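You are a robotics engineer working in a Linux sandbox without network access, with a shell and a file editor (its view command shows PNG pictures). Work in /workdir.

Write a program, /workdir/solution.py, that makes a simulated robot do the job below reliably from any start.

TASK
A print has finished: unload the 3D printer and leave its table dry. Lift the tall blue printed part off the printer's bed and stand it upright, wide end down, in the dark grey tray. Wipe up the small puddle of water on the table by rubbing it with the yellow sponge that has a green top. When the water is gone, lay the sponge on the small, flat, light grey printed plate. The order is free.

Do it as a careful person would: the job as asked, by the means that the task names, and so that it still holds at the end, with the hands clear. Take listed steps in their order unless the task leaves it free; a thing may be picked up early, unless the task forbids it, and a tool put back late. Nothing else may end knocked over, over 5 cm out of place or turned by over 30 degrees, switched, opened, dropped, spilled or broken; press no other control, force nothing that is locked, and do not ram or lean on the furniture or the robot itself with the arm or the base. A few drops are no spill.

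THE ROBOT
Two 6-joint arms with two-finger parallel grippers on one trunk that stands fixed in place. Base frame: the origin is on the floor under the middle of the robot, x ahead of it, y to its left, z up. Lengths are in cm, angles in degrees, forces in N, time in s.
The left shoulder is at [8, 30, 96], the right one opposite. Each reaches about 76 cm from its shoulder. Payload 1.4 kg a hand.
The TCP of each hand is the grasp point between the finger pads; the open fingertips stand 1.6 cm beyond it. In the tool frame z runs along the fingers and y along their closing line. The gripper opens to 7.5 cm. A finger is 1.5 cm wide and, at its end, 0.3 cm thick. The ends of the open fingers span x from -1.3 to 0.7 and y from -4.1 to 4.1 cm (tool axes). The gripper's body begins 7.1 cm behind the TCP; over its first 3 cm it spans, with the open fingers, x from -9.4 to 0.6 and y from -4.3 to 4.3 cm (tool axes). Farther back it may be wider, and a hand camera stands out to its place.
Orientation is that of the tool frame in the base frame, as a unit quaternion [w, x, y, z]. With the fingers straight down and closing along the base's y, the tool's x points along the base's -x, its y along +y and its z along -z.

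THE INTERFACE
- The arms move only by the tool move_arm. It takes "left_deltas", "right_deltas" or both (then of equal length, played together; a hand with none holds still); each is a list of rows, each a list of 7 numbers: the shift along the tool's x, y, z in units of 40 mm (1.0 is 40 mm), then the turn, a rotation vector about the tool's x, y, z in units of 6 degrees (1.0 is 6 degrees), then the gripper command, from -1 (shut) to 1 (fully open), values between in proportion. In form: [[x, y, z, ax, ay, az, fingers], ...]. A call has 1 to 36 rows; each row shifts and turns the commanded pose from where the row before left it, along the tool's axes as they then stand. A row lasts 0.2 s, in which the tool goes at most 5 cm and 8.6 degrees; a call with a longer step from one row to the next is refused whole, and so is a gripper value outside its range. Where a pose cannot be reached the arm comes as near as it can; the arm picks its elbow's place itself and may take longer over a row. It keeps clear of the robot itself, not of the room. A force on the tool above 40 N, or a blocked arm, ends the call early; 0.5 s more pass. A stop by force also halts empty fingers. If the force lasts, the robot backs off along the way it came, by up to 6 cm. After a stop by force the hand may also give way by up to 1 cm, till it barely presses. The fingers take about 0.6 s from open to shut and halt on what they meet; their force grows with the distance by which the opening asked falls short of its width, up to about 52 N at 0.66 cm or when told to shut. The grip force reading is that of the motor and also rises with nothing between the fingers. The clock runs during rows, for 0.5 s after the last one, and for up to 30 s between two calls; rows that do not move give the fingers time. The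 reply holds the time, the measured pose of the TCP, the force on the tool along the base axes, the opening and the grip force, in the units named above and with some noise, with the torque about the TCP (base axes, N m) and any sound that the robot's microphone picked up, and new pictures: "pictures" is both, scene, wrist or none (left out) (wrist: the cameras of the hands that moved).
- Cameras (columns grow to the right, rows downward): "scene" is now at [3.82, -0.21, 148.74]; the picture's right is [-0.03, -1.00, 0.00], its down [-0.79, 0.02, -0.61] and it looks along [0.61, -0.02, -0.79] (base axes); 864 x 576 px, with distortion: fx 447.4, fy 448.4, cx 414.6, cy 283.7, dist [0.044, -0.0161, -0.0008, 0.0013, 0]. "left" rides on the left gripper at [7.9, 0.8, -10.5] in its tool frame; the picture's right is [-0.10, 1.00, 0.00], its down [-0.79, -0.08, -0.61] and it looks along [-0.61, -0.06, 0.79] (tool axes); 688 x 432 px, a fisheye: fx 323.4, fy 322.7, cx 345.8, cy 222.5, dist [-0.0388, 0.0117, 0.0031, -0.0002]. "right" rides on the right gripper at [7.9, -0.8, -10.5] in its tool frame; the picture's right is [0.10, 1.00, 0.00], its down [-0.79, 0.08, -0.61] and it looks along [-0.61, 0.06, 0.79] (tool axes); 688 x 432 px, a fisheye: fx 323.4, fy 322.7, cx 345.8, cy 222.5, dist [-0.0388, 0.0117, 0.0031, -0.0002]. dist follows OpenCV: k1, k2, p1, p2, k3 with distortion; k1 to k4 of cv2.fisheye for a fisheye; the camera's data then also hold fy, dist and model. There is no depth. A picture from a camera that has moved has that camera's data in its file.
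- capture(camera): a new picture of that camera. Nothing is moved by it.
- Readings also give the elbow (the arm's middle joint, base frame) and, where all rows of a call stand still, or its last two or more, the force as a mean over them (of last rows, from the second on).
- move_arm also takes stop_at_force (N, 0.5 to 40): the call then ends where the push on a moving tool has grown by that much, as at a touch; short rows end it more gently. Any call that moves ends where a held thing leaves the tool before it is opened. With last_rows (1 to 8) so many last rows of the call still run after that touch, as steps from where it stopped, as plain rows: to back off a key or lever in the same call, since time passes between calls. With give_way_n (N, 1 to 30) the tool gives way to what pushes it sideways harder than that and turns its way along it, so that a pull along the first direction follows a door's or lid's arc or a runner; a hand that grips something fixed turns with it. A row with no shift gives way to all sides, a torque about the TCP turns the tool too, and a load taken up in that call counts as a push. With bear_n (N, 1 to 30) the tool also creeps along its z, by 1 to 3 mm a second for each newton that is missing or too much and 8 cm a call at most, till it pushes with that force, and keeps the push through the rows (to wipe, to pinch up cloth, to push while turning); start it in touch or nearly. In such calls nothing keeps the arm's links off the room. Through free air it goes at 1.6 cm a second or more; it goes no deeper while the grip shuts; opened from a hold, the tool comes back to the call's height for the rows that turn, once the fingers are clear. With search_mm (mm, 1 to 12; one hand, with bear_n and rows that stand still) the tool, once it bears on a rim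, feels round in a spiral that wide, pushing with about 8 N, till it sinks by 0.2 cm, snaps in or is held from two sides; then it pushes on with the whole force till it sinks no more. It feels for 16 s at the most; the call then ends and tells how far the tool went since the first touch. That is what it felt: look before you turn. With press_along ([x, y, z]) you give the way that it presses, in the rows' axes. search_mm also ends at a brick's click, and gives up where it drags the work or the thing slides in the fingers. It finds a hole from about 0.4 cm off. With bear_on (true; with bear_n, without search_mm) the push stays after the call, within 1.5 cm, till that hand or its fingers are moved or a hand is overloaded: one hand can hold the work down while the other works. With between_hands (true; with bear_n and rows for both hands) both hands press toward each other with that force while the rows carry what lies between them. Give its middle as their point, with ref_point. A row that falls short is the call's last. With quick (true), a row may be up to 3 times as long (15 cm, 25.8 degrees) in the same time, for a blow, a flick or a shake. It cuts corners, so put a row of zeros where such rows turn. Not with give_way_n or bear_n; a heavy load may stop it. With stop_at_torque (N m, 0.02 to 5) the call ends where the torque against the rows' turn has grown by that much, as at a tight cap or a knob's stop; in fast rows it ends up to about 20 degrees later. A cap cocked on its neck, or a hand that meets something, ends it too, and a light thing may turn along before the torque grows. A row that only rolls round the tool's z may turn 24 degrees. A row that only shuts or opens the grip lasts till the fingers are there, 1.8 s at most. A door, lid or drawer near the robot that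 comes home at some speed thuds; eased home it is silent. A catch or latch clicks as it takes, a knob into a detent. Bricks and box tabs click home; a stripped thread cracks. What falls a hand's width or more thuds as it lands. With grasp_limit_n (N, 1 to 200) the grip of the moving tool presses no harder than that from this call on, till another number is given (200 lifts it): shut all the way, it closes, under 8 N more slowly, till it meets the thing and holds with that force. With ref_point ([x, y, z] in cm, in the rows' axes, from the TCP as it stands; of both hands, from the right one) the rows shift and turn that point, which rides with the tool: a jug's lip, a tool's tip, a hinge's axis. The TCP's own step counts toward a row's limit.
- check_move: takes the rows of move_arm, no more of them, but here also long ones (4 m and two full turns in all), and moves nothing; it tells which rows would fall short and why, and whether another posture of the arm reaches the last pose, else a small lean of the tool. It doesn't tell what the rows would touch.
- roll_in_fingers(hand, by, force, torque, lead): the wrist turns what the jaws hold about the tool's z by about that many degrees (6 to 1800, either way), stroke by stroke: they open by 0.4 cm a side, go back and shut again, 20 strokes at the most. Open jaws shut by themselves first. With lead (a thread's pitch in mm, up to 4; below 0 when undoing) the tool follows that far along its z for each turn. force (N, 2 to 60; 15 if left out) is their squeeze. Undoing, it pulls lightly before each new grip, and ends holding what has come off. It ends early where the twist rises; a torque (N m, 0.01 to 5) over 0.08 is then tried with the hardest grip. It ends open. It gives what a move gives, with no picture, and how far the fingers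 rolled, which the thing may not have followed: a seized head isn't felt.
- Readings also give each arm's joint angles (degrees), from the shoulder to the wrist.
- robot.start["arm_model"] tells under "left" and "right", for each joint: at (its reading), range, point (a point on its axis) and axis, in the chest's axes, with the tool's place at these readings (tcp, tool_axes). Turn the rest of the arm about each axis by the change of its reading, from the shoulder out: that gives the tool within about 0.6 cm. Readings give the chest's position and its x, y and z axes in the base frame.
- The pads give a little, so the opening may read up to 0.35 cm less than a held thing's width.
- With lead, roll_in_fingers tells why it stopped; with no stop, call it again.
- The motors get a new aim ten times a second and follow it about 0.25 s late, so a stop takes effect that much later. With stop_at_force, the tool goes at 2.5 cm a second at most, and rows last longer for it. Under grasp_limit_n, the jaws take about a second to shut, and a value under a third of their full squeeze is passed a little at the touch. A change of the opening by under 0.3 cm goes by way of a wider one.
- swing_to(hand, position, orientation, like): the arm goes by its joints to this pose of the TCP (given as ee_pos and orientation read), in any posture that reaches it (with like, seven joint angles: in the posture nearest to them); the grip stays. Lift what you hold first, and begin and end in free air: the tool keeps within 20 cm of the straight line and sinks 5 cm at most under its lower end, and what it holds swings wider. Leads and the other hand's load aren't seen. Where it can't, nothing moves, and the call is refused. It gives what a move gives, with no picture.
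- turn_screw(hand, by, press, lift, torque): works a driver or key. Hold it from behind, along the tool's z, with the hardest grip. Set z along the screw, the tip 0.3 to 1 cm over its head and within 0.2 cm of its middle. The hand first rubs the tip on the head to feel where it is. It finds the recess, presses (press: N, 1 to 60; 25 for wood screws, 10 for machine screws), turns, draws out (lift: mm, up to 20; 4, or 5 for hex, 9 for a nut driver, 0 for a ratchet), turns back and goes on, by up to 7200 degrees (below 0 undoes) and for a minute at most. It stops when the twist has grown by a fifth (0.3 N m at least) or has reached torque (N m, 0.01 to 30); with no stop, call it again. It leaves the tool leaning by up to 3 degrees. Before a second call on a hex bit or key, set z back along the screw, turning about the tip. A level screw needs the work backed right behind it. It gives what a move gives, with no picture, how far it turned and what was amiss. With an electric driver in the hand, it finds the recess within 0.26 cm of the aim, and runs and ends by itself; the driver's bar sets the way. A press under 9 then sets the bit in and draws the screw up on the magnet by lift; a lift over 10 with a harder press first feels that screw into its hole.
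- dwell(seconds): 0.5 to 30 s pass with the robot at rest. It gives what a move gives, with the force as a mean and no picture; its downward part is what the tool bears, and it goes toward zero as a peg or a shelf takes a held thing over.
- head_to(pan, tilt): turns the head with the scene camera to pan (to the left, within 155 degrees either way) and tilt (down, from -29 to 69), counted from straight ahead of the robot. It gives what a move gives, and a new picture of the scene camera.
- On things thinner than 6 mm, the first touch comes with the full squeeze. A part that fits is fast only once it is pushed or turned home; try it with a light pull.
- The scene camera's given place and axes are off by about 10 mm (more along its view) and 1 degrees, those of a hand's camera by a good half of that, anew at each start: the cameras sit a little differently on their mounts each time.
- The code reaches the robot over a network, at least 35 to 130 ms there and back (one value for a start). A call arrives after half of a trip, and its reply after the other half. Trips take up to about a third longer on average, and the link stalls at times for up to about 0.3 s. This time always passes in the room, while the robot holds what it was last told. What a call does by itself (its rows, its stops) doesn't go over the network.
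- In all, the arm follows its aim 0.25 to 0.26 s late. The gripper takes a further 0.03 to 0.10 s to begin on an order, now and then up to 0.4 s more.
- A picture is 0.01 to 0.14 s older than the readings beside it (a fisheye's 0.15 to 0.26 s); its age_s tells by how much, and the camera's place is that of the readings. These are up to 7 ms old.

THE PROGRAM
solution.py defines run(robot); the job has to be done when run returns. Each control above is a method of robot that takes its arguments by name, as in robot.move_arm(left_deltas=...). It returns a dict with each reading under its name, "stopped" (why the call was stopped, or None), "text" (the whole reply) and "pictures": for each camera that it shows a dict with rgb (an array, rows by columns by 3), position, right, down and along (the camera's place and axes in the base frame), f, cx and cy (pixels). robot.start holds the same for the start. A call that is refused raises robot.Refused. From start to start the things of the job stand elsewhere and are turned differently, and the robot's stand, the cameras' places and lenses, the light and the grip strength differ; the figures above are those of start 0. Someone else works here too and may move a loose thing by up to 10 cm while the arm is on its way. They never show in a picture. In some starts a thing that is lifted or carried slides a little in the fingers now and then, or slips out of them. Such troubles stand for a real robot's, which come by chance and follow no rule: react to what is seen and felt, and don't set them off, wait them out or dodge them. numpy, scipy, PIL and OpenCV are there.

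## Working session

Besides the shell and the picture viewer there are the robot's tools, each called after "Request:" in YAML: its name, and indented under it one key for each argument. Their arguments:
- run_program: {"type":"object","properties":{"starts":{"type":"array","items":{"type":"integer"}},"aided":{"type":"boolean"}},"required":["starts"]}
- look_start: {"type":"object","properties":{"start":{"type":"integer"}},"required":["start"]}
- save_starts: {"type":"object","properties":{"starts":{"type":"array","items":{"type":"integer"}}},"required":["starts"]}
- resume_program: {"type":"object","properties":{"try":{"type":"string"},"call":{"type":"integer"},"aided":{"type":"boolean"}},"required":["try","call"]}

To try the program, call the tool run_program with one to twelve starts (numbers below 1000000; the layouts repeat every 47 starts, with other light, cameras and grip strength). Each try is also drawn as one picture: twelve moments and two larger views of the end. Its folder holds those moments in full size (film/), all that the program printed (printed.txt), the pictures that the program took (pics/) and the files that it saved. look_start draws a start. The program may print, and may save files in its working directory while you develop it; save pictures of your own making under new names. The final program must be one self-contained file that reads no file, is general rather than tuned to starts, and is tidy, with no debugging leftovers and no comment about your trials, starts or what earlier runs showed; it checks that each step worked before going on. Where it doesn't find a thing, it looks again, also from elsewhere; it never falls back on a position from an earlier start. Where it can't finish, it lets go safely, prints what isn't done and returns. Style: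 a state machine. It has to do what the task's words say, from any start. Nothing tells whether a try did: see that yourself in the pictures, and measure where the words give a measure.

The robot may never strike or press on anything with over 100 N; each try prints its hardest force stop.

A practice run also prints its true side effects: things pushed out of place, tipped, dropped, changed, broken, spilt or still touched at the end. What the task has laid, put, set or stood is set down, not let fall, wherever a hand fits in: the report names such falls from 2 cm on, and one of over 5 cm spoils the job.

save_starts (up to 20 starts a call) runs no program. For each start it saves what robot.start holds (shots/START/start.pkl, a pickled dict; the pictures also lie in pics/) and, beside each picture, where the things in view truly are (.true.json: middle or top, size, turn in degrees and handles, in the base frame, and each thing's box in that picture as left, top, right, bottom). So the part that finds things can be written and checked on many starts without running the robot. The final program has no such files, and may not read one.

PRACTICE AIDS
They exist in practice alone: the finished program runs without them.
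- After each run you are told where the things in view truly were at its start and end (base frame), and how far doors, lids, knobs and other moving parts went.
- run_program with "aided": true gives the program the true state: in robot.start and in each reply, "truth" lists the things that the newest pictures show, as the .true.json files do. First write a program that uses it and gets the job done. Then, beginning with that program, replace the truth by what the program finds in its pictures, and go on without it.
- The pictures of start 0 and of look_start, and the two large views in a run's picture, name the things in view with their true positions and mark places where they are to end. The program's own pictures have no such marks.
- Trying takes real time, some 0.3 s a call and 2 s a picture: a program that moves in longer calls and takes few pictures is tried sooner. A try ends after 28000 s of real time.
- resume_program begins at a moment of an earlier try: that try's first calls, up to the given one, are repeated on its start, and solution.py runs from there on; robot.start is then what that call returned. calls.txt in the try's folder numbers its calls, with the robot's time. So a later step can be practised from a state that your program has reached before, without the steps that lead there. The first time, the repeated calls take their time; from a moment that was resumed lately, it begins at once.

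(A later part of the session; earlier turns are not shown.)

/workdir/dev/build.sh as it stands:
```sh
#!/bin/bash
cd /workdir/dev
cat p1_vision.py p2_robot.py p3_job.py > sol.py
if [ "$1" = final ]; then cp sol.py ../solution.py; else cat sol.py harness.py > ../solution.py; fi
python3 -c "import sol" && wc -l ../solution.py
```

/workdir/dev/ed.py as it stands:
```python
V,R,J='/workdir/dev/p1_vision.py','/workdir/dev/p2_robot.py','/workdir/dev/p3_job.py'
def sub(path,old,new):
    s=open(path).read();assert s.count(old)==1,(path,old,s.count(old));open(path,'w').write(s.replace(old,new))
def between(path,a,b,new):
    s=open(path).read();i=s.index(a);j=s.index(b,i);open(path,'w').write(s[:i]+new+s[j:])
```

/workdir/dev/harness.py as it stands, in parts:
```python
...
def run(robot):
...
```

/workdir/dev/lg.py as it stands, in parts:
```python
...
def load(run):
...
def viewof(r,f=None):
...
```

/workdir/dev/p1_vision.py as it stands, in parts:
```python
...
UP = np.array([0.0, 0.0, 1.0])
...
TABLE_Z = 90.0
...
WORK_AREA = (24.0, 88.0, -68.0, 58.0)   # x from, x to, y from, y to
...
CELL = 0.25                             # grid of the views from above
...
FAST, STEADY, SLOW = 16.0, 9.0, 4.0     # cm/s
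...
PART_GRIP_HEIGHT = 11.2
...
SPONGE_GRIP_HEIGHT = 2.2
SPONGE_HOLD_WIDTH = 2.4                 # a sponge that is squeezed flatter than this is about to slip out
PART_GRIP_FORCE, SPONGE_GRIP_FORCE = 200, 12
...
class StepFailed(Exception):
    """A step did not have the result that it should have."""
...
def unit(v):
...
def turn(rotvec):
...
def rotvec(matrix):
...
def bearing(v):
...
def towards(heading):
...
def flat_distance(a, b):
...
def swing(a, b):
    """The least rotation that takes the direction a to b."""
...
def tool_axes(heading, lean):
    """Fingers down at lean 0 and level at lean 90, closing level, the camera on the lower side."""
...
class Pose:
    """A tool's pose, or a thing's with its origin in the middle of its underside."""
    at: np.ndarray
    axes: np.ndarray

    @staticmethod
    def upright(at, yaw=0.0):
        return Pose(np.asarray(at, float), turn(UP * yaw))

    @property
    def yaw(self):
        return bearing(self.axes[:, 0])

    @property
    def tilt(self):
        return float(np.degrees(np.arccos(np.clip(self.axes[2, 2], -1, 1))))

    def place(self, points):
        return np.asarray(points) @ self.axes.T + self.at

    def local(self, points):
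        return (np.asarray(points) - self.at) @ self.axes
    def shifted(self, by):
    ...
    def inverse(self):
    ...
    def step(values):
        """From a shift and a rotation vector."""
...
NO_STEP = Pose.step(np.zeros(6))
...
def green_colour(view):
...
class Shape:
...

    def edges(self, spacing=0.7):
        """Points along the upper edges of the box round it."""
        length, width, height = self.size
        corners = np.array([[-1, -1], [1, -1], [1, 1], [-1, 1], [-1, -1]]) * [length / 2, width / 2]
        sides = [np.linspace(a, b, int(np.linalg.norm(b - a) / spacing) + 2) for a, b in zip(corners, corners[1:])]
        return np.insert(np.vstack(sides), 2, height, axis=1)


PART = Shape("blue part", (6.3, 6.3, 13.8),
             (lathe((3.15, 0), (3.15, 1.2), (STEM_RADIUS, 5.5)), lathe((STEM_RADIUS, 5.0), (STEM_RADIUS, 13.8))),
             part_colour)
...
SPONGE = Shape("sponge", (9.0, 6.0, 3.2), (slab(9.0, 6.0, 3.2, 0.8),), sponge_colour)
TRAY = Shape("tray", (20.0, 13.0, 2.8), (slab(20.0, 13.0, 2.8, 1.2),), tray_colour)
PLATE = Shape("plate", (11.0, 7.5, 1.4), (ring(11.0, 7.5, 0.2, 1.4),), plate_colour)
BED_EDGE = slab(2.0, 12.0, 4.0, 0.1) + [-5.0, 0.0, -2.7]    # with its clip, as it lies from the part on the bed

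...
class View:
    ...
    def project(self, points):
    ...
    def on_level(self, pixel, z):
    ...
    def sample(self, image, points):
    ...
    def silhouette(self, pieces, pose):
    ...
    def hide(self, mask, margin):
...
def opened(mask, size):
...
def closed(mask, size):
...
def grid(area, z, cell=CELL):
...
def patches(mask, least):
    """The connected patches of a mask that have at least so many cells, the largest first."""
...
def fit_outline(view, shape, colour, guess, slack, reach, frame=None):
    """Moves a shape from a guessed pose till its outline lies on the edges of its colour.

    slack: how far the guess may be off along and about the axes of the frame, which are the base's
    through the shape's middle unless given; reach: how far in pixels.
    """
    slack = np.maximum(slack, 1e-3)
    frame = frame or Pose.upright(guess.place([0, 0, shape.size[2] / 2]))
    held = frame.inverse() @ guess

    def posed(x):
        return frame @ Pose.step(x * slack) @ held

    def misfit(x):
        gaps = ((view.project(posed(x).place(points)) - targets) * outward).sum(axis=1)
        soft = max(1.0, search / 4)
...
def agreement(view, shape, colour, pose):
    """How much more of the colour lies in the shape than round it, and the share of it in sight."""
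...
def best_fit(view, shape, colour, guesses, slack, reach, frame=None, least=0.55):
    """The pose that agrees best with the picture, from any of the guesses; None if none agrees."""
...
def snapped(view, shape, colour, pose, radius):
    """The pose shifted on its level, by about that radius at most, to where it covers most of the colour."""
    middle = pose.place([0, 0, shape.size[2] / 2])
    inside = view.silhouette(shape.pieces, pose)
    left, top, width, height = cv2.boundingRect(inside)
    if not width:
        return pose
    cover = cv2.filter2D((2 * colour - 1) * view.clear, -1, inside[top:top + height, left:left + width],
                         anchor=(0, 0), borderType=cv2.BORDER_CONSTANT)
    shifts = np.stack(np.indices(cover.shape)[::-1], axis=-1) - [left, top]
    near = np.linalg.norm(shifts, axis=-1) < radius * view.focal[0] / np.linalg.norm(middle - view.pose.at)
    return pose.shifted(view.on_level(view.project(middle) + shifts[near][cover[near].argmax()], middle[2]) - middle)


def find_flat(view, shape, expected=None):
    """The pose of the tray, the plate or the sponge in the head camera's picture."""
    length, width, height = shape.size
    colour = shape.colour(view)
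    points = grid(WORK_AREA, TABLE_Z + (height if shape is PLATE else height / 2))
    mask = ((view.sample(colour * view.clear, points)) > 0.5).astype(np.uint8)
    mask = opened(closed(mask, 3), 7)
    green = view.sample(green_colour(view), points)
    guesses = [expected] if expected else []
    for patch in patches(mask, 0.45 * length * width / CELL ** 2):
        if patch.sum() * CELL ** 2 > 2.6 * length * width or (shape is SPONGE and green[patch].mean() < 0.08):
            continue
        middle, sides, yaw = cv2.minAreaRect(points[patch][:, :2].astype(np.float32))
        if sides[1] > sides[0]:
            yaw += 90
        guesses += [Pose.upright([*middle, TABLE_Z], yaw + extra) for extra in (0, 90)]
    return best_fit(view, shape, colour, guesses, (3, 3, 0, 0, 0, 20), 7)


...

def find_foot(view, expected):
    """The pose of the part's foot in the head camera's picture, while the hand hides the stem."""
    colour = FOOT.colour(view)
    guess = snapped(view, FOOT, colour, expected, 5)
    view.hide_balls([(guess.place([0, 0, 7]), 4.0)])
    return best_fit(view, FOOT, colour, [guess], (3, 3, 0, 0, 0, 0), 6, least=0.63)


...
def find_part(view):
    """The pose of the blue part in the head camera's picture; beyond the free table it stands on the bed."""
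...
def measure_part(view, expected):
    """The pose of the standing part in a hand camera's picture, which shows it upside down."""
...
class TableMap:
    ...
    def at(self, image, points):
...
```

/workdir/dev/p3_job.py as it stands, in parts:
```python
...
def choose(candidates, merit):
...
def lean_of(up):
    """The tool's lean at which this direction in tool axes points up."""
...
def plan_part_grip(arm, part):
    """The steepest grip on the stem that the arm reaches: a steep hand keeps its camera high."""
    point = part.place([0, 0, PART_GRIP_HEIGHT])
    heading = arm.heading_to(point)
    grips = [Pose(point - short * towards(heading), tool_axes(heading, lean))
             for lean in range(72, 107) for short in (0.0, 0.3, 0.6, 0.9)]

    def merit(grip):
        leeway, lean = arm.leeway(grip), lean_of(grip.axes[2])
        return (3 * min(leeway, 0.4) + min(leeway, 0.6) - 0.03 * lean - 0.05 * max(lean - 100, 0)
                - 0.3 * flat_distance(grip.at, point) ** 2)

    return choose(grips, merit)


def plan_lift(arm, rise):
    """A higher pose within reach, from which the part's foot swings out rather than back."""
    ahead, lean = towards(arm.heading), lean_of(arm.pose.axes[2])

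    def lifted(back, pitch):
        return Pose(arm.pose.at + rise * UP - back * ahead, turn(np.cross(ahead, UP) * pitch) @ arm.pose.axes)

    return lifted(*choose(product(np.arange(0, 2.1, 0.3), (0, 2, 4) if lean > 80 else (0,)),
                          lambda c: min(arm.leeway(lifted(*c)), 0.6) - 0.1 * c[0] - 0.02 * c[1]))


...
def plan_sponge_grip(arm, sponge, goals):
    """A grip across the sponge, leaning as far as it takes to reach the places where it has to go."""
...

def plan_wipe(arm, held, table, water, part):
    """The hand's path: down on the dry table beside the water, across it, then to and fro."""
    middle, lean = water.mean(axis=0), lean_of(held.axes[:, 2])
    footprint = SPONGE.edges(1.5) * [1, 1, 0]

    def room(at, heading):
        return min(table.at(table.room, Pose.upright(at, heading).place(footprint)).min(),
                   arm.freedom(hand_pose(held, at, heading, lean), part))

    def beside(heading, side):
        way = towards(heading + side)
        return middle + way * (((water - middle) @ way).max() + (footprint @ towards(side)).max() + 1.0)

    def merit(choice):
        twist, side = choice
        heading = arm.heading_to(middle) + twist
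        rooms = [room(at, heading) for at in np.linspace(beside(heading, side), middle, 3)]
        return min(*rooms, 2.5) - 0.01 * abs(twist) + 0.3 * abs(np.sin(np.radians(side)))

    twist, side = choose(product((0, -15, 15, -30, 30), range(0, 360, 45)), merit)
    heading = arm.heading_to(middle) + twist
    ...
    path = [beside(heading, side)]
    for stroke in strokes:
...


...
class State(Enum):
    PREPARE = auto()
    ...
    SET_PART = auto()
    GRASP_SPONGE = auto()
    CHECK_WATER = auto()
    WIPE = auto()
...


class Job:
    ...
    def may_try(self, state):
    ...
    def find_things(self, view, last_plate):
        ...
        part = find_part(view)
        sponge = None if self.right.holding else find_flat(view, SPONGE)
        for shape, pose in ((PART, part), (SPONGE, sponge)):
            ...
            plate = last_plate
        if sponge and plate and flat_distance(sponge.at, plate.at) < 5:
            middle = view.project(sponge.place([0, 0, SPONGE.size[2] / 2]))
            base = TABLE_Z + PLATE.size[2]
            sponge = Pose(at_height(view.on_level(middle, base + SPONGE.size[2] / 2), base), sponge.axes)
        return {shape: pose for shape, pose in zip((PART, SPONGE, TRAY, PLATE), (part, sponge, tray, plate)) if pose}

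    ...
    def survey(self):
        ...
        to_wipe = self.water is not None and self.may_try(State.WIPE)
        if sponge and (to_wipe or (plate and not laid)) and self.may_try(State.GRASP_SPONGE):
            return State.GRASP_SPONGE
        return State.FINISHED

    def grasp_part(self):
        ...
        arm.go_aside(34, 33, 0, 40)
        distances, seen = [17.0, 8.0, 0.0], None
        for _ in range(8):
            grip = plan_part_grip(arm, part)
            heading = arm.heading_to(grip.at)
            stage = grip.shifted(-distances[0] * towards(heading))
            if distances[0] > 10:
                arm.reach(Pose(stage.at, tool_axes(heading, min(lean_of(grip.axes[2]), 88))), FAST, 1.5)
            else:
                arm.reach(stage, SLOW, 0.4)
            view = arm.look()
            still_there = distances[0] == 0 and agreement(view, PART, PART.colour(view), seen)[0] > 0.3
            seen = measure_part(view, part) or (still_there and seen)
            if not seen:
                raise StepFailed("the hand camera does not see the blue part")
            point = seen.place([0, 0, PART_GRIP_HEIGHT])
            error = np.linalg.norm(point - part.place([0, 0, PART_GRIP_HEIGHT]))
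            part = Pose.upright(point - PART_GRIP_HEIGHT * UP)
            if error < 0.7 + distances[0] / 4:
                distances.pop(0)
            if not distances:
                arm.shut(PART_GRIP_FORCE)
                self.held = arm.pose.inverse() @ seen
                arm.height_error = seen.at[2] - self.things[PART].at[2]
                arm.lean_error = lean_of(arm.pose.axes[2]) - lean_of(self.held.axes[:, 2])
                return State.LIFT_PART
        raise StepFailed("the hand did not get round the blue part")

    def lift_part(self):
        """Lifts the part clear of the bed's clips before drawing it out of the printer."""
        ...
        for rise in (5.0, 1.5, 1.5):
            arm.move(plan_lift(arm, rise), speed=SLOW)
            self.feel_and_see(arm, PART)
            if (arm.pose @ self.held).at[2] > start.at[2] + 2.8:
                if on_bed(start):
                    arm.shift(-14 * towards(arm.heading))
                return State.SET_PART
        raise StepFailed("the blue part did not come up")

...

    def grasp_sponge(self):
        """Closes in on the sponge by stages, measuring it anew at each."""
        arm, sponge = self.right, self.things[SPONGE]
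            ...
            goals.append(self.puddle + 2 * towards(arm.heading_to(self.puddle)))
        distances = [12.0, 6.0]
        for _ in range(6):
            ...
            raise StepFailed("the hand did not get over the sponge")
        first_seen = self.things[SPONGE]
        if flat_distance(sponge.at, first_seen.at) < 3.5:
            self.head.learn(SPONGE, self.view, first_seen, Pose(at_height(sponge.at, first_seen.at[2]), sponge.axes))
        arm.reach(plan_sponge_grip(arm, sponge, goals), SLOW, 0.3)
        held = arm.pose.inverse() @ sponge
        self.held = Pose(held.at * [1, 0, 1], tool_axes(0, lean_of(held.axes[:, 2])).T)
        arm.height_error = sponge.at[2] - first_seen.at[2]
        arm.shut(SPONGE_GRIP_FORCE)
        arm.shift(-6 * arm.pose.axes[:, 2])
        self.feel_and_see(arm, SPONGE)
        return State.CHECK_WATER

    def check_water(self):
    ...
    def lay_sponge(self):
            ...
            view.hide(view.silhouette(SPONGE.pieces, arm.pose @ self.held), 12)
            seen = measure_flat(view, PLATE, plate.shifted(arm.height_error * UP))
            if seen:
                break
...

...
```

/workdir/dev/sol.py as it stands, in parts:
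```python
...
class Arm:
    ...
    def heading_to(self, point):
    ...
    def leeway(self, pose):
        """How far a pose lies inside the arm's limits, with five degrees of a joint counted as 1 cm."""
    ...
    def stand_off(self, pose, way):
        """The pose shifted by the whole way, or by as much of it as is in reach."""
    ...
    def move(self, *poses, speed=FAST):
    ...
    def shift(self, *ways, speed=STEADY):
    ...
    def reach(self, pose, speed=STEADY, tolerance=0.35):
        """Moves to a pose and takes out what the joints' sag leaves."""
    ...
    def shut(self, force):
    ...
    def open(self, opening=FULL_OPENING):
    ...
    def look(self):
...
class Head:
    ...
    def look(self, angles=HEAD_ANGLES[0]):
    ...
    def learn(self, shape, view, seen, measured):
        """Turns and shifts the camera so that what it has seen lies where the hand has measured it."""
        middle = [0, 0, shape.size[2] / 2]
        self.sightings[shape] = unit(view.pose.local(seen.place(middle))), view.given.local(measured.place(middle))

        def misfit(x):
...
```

```bash
cd /workdir/dev; cat > z.py <<'E'
from ed import *
between(V,'def find_flat','def find_foot','''def find_flat(view, shape, expected=None, stance=NO_STEP):
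    """The pose of the tray, the plate or the sponge in the head camera's picture."""
    length, width, height = shape.size
    colour = shape.colour(view)
    points = grid(WORK_AREA, TABLE_Z + (height if shape is PLATE else stance.place(shape.middle)[2]))
    mask = view.sample(colour * view.clear, points) > 0.5
    mask = opened(closed(mask, 3) | (closed(mask, 41) > view.sample(view.clear, points)), 7)
    green = view.sample(green_colour(view), points)
    guesses = [expected] if expected else []
    for patch in patches(mask, 0.4 * length * width / CELL ** 2):
        if patch.sum() * CELL ** 2 > 2.6 * length * width or (shape is SPONGE and green[patch].mean() < 0.03):
            continue
        middle, _, yaw = cv2.minAreaRect(points[patch][:, :2].astype(np.float32))
        turns = range(0, 180, 90 if stance is NO_STEP else 45)
        guesses += [Pose.upright([*middle, TABLE_Z], yaw + extra) @ stance for extra in turns]
    return best_fit(view, shape, colour, guesses, (3, 3, 0, 0, 0, 20), 7)


def find_sponge(view):
    """The pose of the sponge in the head camera's picture, lying flat or standing on a long edge."""
    colour, green = SPONGE.colour(view), green_colour(view)
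    poses = filter(None, (find_flat(view, SPONGE, stance=stance) for stance in (NO_STEP, ON_EDGE)))
    pose = max(poses, key=lambda p: agreement(view, SPONGE, colour, p)[0], default=None)
    if not pose or pose.tilt < 45:
        return pose
    top = SPONGE.edges()
    return max((pose, pose @ TURNED_OVER), key=lambda p: view.sample(green, p.place(top)[None]).mean())


def levelled(seen, hand):
    """A measured pose turned upright about the hand, whose readings are off by some degrees."""
    righting = rotvec(swing(seen.axes[:, 2], UP))
    righting *= min(1.0, 7.0 / (np.linalg.norm(righting) + 1e-6))
    return Pose.upright(hand.at + turn(righting) @ (seen.at - hand.at), seen.yaw)


def measure_flat(view, shape, expected, hand):
    """The pose of the plate or the sponge in a hand camera's picture."""
    colour = shape.colour(view)
    guesses = [expected] + [snapped(view, shape, colour, expected, radius) for radius in (3, 10)]
    seen = best_fit(view, shape, colour, guesses, (3, 3, 1.2, 4, 4, 12), 24, least=0.78)
    return levelled(seen, hand) if seen and seen.tilt < 20 else None


''')
sub(V,'''    def edges(self, spacing=0.7):''','''    @property
    def middle(self):
        return self.size[2] / 2 * UP

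    def edges(self, spacing=0.7):''')
sub(V,'guess.place([0, 0, shape.size[2] / 2])','guess.place(shape.middle)')
sub(V,'middle = pose.place([0, 0, shape.size[2] / 2])','middle = pose.place(shape.middle)')
sub(V,'''BED_EDGE = slab''','''ON_EDGE = Pose.step([0.0, SPONGE.size[2] / 2, SPONGE.size[1] / 2, 90.0, 0.0, 0.0])
TURNED_OVER = Pose.step([0.0, 0.0, SPONGE.size[2], 180.0, 0.0, 0.0])
BED_EDGE = slab''')
sub(V,'SPONGE_HOLD_WIDTH = 2.4                 # a sponge that is squeezed flatter than this is about to slip out','SPONGE_HOLD_WIDTH = 2.8                 # a narrower grip has the sponge only by its edge or on its side')
sub(R,'''        middle = [0, 0, shape.size[2] / 2]
        self.sightings[shape] = unit(view.pose.local(seen.place(middle))), view.given.local(measured.place(middle))
''','''        seen, measured = seen.place(shape.middle), measured.place(shape.middle)
        self.sightings[shape] = unit(view.pose.local(seen)), view.given.local(measured)
''')
sub(J,'''        return (3 * min(leeway, 0.4) + min(leeway, 0.6) - 0.03 * lean - 0.05 * max(lean - 100, 0)
                - 0.3 * flat_distance(grip.at, point) ** 2)''','''        lifted = np.clip(arm.leeway(grip.shifted(4.5 * UP)), 0.0, 0.6)
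        return (3 * min(leeway, 0.4) + min(leeway, 0.6) + 0.7 * lifted - 0.03 * lean - 0.05 * max(lean - 100, 0)
                - 0.4 * flat_distance(grip.at, point) ** 2)''')
sub(J,'''"""The steepest grip on the stem that the arm reaches: a steep hand keeps its camera high."""''','''"""The steepest grip on the stem that the arm can reach and lift: a steep hand keeps its camera high."""''')
sub(J,'''    ahead, lean = towards(arm.heading), lean_of(arm.pose.axes[2])
''','''    ahead = towards(arm.heading)
''')
sub(J,'(0, 2, 4) if lean > 80 else (0,)),','(0, 2, 4)),')
sub(J,'''            still_there = distances[0] == 0 and agreement(view, PART, PART.colour(view), seen)[0] > 0.3
            seen = measure_part(view, part) or (still_there and seen)
            if not seen:
                raise StepFailed("the hand camera does not see the blue part")
            point = seen.place([0, 0, PART_GRIP_HEIGHT])
            error = np.linalg.norm(point - part.place([0, 0, PART_GRIP_HEIGHT]))
            part = Pose.upright(point - PART_GRIP_HEIGHT * UP)
''','''            measured = measure_part(view, part)
            if measured:
                seen = levelled(measured, arm.pose)
            elif distances[0] > 0 or agreement(view, PART, PART.colour(view), part)[0] < 0.3:
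                raise StepFailed("the hand camera does not see the blue part")
            error, part = np.linalg.norm(seen.at - part.at), seen
''')
E
python3 z.py; ./build.sh; cat > z.py <<'E'
from lg import *
import time
for run in('010_start15','010_start16','010_start20','010_start19','010_start24','010_start17'):
  L=load(run);n=0
  for k,(t,r) in enumerate(L):
    if t=='SURVEY' and r.get('fits') and (k<20 or k>80 or run[-2:] in('19','24')):
        n+=1
        if n>3 and k<len(L)-5: continue
        v=viewof(r);t0=time.time()
        p=find_part(v);s=find_sponge(v)
        c=SPONGE.colour(v)
        both=[find_flat(v,SPONGE,stance=st) for st in (NO_STEP,ON_EDGE)]
        T={a['name']:a for a in r['truth']}
        sc=[round(agreement(v,SPONGE,c,q)[0],2) if q else None for q in both]
        for sh,q in((PART,p),(SPONGE,s)):
            if q:v.hide(v.silhouette(sh.pieces,q),2)
        tr=find_flat(v,TRAY);pl=find_flat(v,PLATE)
        print(run,k,sc,s and (s.place(SPONGE.middle),s.axes[:,2]),T['sponge']['centre'],'tray',tr and tr.at[:2],'plate',pl and pl.at[:2],round(time.time()-t0,1))
E
python3 z.py
```

```text
1356 ../solution.py
010_start15 10 [0.93, 0.7] (array([ 40.11, -26.9 ,  91.6 ]), array([-0.,  0.,  1.])) [41.0, -27.4, 91.6] tray [58.62 10.62] plate [36.57 -7.72] 1.4
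010_start15 114 [0.72, 0.84] (array([38.91, -6.6 , 93.  ]), array([-0.99,  0.12,  0.  ])) [38.5, -6.6, 94.6] tray [59.32 10.71] plate None 0.9
010_start16 13 [0.9, 0.66] (array([ 55.29, -29.68,  91.6 ]), array([-0.,  0.,  1.])) [55.4, -29.7, 91.6] tray [66.12  6.15] plate [39.91  3.56] 1.4
010_start16 101 [0.57, 0.81] (array([42.16,  3.24, 93.  ]), array([ 0.21,  0.98, -0.  ])) [41.9, 3.3, 94.6] tray None plate None 1.1
010_start16 107 [0.57, 0.81] (array([42.16,  3.24, 93.  ]), array([ 0.2 ,  0.98, -0.  ])) [41.9, 3.3, 94.6] tray [66.1   5.83] plate None 0.9
010_start16 131 [0.57, 0.81] (array([42.16,  3.24, 93.  ]), array([ 0.2 ,  0.98, -0.  ])) [41.9, 3.3, 94.6] tray [66.1   5.83] plate None 0.9
010_start20 13 [0.88, 0.67] (array([ 56.15, -33.47,  91.6 ]), array([-0.,  0.,  1.])) [56.2, -34.3, 91.6] tray [62.8 14.6] plate [42.92 -0.28] 1.7
010_start20 97 [0.59, 0.74] (array([ 58.16, -22.32,  93.  ]), array([-0.39,  0.92,  0.  ])) [57.9, -21.9, 93.2] tray [62.89 14.1 ] plate [42.66 -0.76] 1.5
010_start20 103 [0.59, 0.74] (array([ 58.15, -22.33,  93.  ]), array([-0.39,  0.92,  0.  ])) [57.9, -21.9, 93.2] tray [62.9 14.1] plate [42.64 -0.77] 1.4
010_start20 127 [0.59, 0.73] (array([ 58.15, -22.33,  93.  ]), array([-0.39,  0.92,  0.  ])) [57.9, -21.9, 93.2] tray [62.91 14.1 ] plate [42.65 -0.76] 1.4
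010_start19 13 [0.87, 0.66] (array([ 55.24, -27.27,  91.6 ]), array([-0.,  0.,  1.])) [54.5, -27.0, 91.6] tray [63.03  9.7 ] plate [44.56  4.26] 1.6
010_start19 48 [0.89, 0.67] (array([ 53.07, -27.45,  91.6 ]), array([0., 0., 1.])) [54.5, -27.0, 91.6] tray [60.89  8.62] plate [42.79  3.38] 1.6
010_start19 49 [0.87, 0.66] (array([ 52.86, -27.48,  91.6 ]), array([-0.,  0.,  1.])) [54.5, -27.0, 91.6] tray [60.84  8.59] plate [42.68  3.4 ] 1.6
010_start19 103 [0.92, 0.81] (array([44.3 ,  3.99, 91.6 ]), array([-0.,  0.,  1.])) [43.5, 4.4, 93.0] tray [61.37  8.74] plate None 1.1
010_start19 104 [0.93, 0.8] (array([43.96,  3.82, 91.6 ]), array([-0.,  0.,  1.])) [43.5, 4.4, 93.0] tray [60.99  8.36] plate None 1.2
010_start19 105 [0.91, 0.81] (array([44.53,  4.18, 91.6 ]), array([-0., -0.,  1.])) [43.5, 4.4, 93.0] tray [61.42  9.79] plate None 1.0
010_start19 106 [0.92, 0.86] (array([43.78,  3.87, 91.6 ]), array([-0.,  0.,  1.])) [43.5, 4.4, 93.0] tray [60.75  8.58] plate None 1.1
010_start24 13 [0.92, 0.71] (array([ 50.64, -29.66,  91.6 ]), array([-0.,  0.,  1.])) [51.4, -30.9, 91.6] tray [62.36 -2.75] plate [42.99  1.1 ] 1.4
010_start24 51 [0.89, 0.67] (array([ 51.55, -33.06,  91.6 ]), array([-0.,  0.,  1.])) [51.4, -30.9, 91.6] tray [63.38 -5.75] plate [43.84 -1.48] 1.2
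010_start24 101 [0.91, 0.62] (array([44.36, -0.23, 91.6 ]), array([-0.,  0.,  1.])) [43.7, 0.7, 93.0] tray [63.4  -5.05] plate None 1.1
010_start24 102 [0.88, 0.65] (array([43.86, -0.16, 91.6 ]), array([-0.,  0.,  1.])) [43.7, 0.7, 93.0] tray [62.84 -5.09] plate None 1.4
010_start24 103 [0.88, 0.62] (array([44.77, -0.15, 91.6 ]), array([-0.,  0.,  1.])) [43.7, 0.7, 93.0] tray [63.83 -4.78] plate None 1.0
010_start24 104 [0.91, 0.63] (array([44.09, -0.18, 91.6 ]), array([-0.,  0.,  1.])) [43.7, 0.7, 93.0] tray [62.97 -5.45] plate None 1.2
010_start17 13 [0.92, 0.72] (array([ 46.27, -34.77,  91.6 ]), array([-0.,  0.,  1.])) [46.2, -35.6, 91.6] tray [64.69  5.49] plate [39.3   5.71] 1.8
010_start17 100 [0.77, 0.57] (array([39.59,  5.7 , 91.6 ]), array([-0., -0.,  1.])) [39.3, 4.8, 93.0] tray [64.45  5.17] plate None 1.5
```

```bash
cd /workdir/dev; cat > z.py <<'E'
from ed import *
sub(V,'pose = max(poses, key=lambda p: agreement(view, SPONGE, colour, p)[0], default=None)','pose = max(poses, key=lambda p: agreement(view, SPONGE, colour, p)[0] - 0.03 * (p.tilt > 45), default=None)')
between(J,'''        distances, seen = [17.0''','''    def lift_part''','''        distances, seen = [17.0, 8.0, 0.0], None
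        for _ in range(8):
            grip = plan_part_grip(arm, part)
            heading = arm.heading_to(grip.at)
            stage = grip.shifted(-distances[0] * towards(heading))
            if distances[0] > 10:
                arm.reach(Pose(stage.at, tool_axes(heading, min(lean_of(grip.axes[2]), 88))), FAST, 1.5)
            else:
                arm.reach(stage, SLOW, 0.4)
            view, expected = arm.look(), part
            measured = measure_part(view, expected)
            if measured:
                seen, part = measured, levelled(measured, arm.pose)
            elif distances[0] > 0 or agreement(view, PART, PART.colour(view), expected)[0] < 0.3:
                raise StepFailed("the hand camera does not see the blue part")
            if np.linalg.norm(part.at - expected.at) < 0.7 + distances[0] / 4:
                distances.pop(0)
            if not distances:
                break
        else:
            raise StepFailed("the hand did not get round the blue part")
        arm.shut(PART_GRIP_FORCE)
        self.held = arm.pose.inverse() @ Pose(part.at + PART_GRIP_HEIGHT * (UP - seen.axes[:, 2]), seen.axes)
        arm.height_error = part.at[2] - self.things[PART].at[2]
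        arm.lean_error = lean_of(arm.pose.axes[2]) - lean_of(self.held.axes[:, 2])
        return State.LIFT_PART

''')
sub(J,'''                    arm.shift(-14 * towards(arm.heading))
''','''                    back = -towards(arm.heading)
                    arm.shift(5 * back + 2 * UP, 9 * back, speed=6.0)
''')
between(J,'''        distances = [12.0, 6.0]''','''        first_seen = self.things''','''        grip, distance = plan_sponge_grip(arm, sponge, goals), 12.0
        for _ in range(9):
            arm.reach(arm.stand_off(grip, -distance * grip.axes[:, 2]),
                      *((FAST, 1.5) if distance > 10 else (SLOW, 0.3)))
            sponge = measure_flat(arm.look(), SPONGE, sponge, arm.pose)
            if not sponge:
                raise StepFailed("the hand camera does not see the sponge")
            grip = plan_sponge_grip(arm, sponge, goals)
            miss = np.abs(grip.local(arm.pose.at)[:2])
            if distance < 10 and miss[0] < 1.2 and miss[1] < 0.25 and arm.error(Pose(arm.pose.at, grip.axes)) < 1:
                break
            distance = 5.0 if miss.max() < 4 else 12.0
        else:
            raise StepFailed("the hand did not get over the sponge")
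''')
sub(J,'''        arm.reach(plan_sponge_grip(arm, sponge, goals), SLOW, 0.3)
''','''        arm.reach(grip, SLOW, 0.3)
''')
sub(J,'''        arm.shut(SPONGE_GRIP_FORCE)
''','''        arm.shut(SPONGE_GRIP_FORCE)
        if arm.width < SPONGE_HOLD_WIDTH and self.may_try(State.GRASP_SPONGE):
            arm.open()
            raise StepFailed("the fingers have no good hold of the sponge")
''')
sub(J,'''"""Closes in on the sponge by stages, measuring it anew at each."""''','''"""Lines the fingers up over the sponge before they sink: one that brushes it would tip it up."""''')
sub(J,'plate.shifted(arm.height_error * UP))\n            if seen','plate.shifted(arm.height_error * UP), arm.pose)\n            if seen')
between(J,'''        if sponge and plate and flat_distance(sponge.at, plate.at) < 5:''','''        return {shape: pose for''','''        if sponge and plate and flat_distance(sponge.at, plate.at) < 5:
            middle = sponge.place(SPONGE.middle)
            sponge = sponge.shifted(view.on_level(view.project(middle), middle[2] + PLATE.size[2]) - middle)
''')
sub(J,'else find_flat(view, SPONGE)','else find_sponge(view)')
sub(J,'''    GRASP_SPONGE = auto()
''','''    TIP_SPONGE = auto()
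    GRASP_SPONGE = auto()
''')
sub(J,'''        if sponge and (to_wipe or (plate and not laid)) and self.may_try(State.GRASP_SPONGE):
            return State.GRASP_SPONGE
''','''        if sponge and (to_wipe or (plate and not laid)):
            step = State.TIP_SPONGE if sponge.tilt > 45 else State.GRASP_SPONGE
            if self.may_try(step):
                return step
''')
sub(J,'''    def grasp_sponge(self):''','''    def tip_sponge(self):
        """Pushes a sponge that stands on its edge over, so that it lies with the green side up."""
        arm = self.right
        start, push = plan_tip(arm, self.things[SPONGE])
        arm.move(arm.stand_off(start, 7 * UP))
        arm.open(0.5)
        arm.reach(start, SLOW, 0.6)
        arm.shift(push, speed=SLOW)
        arm.shift(6 * UP)
        arm.open()
        return State.SURVEY

    def grasp_sponge(self):''')
sub(J,'''def plan_wipe(''','''def plan_tip(arm, sponge):
    """A pose beside the upper half of the green side of a sponge on its edge, and the push from there."""
    push = -sponge.axes[:, 2]
    beside = sponge.place(SPONGE.middle) + 2.8 * UP - 4.5 * push
    poses = [Pose(beside, tool_axes(bearing(push) + side, lean)) for side in (-90, 90) for lean in (10, 20, 30, 40)]
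    return choose(poses, lambda p: min(arm.leeway(p), arm.leeway(p.shifted(7.5 * push)), 2.0)), 7.5 * push


def plan_wipe(''')
E
python3 z.py; ./build.sh; python3 t7.py | cut -c1-75 | awk 'NR%2==1'
```

```text
1382 ../solution.py
 0 lean 86 sh 0.0 lw 2.8 lift 0.3/0 | set [-0.4  0.7] tw -30 tip  0 gap 2.4
 2 lean 86 sh 0.0 lw 2.8 lift 0.3/0 | set [2.3 0.1] tw -30 tip  0 gap 2.2 l
 4 lean 97 sh 0.3 lw 0.6 lift 1.5/2 | set [-3.8 -0.1] tw -30 tip  6 gap 1.9
 6 lean 96 sh 0.3 lw 0.7 lift 1.5/2 | set [0.2 0.8] tw  10 tip  6 gap 2.1 l
 8 lean 86 sh 0.0 lw 2.6 lift 0.3/0 | set [0.4 0.7] tw   0 tip  0 gap 2.5 l
10 lean 96 sh 0.3 lw 0.7 lift 1.5/2 | set [ 3.8 -0.2] tw   0 tip  6 gap 2.0
13 lean 86 sh 0.0 lw 2.6 lift 0.3/0 | set [0.4 0.7] tw   0 tip  0 gap 2.6 l
15 lean 86 sh 0.0 lw 2.6 lift 0.3/0 | set [-0.5 -0.6] tw   0 tip  3 gap 2.0
17 lean 96 sh 0.3 lw 0.7 lift 1.5/2 | set [0.3 0.7] tw  10 tip  6 gap 1.9 l
19 lean 96 sh 0.3 lw 0.7 lift 1.5/2 | set [0.4 0.7] tw  10 tip 12 gap 2.0 l
21 lean 86 sh 0.0 lw 2.8 lift 0.3/0 | set [ 0.1 -0.8] tw -10 tip  0 gap 2.6
23 lean 88 sh 0.0 lw 2.6 lift 0.3/0 | set [0.3 0.7] tw   0 tip  3 gap 2.3 l
25 lean 86 sh 0.0 lw 2.8 lift 0.3/0 | set [-0.4 -0.7] tw -10 tip  0 gap 2.3
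27 lean 86 sh 0.0 lw 2.8 lift 0.3/0 | set [2.3 0.1] tw -20 tip  0 gap 2.1 l
29 lean 86 sh 0.0 lw 2.9 lift 0.0/0 | set [-0.4 -0.7] tw   0 tip  0 gap 2.3
31 lean 86 sh 0.0 lw 2.6 lift 0.3/0 | set [0.4 0.7] tw -10 tip  0 gap 2.6 l
33 lean 90 sh 0.0 lw 2.6 lift 0.3/0 | set [ 3.8 -0.1] tw -10 tip  3 gap 2.5
35 lean 86 sh 0.0 lw 2.8 lift 0.3/0 | set [-0.   0.8] tw -10 tip  0 gap 2.6
37 lean 96 sh 0.3 lw 0.7 lift 1.5/2 | set [-0.4 -0.7] tw  10 tip 12 gap 2.0
39 lean 97 sh 0.3 lw 0.6 lift 1.5/2 | set [-3.7  0.3] tw   0 tip 15 gap 2.0
41 lean 96 sh 0.3 lw 0.7 lift 1.5/2 | set [0.1 0.8] tw -10 tip  6 gap 2.1 l
43 lean 96 sh 0.3 lw 0.7 lift 1.5/2 | set [-0.4  0.7] tw -30 tip 15 gap 2.1
45 lean 86 sh 0.0 lw 2.8 lift 0.3/0 | set [-0.2 -0.8] tw -10 tip  0 gap 2.6
```

```bash
cd /workdir/dev; cat > z.py <<'E'
from ed import *
sub(J,'''            arm.move(plan_lift(arm, rise), speed=SLOW)
''','''            arm.move(arm.pose.shifted(rise / 3 * UP), plan_lift(arm, rise), speed=SLOW)
''')
E
python3 z.py; ./build.sh
```

```text
1382 ../solution.py
```

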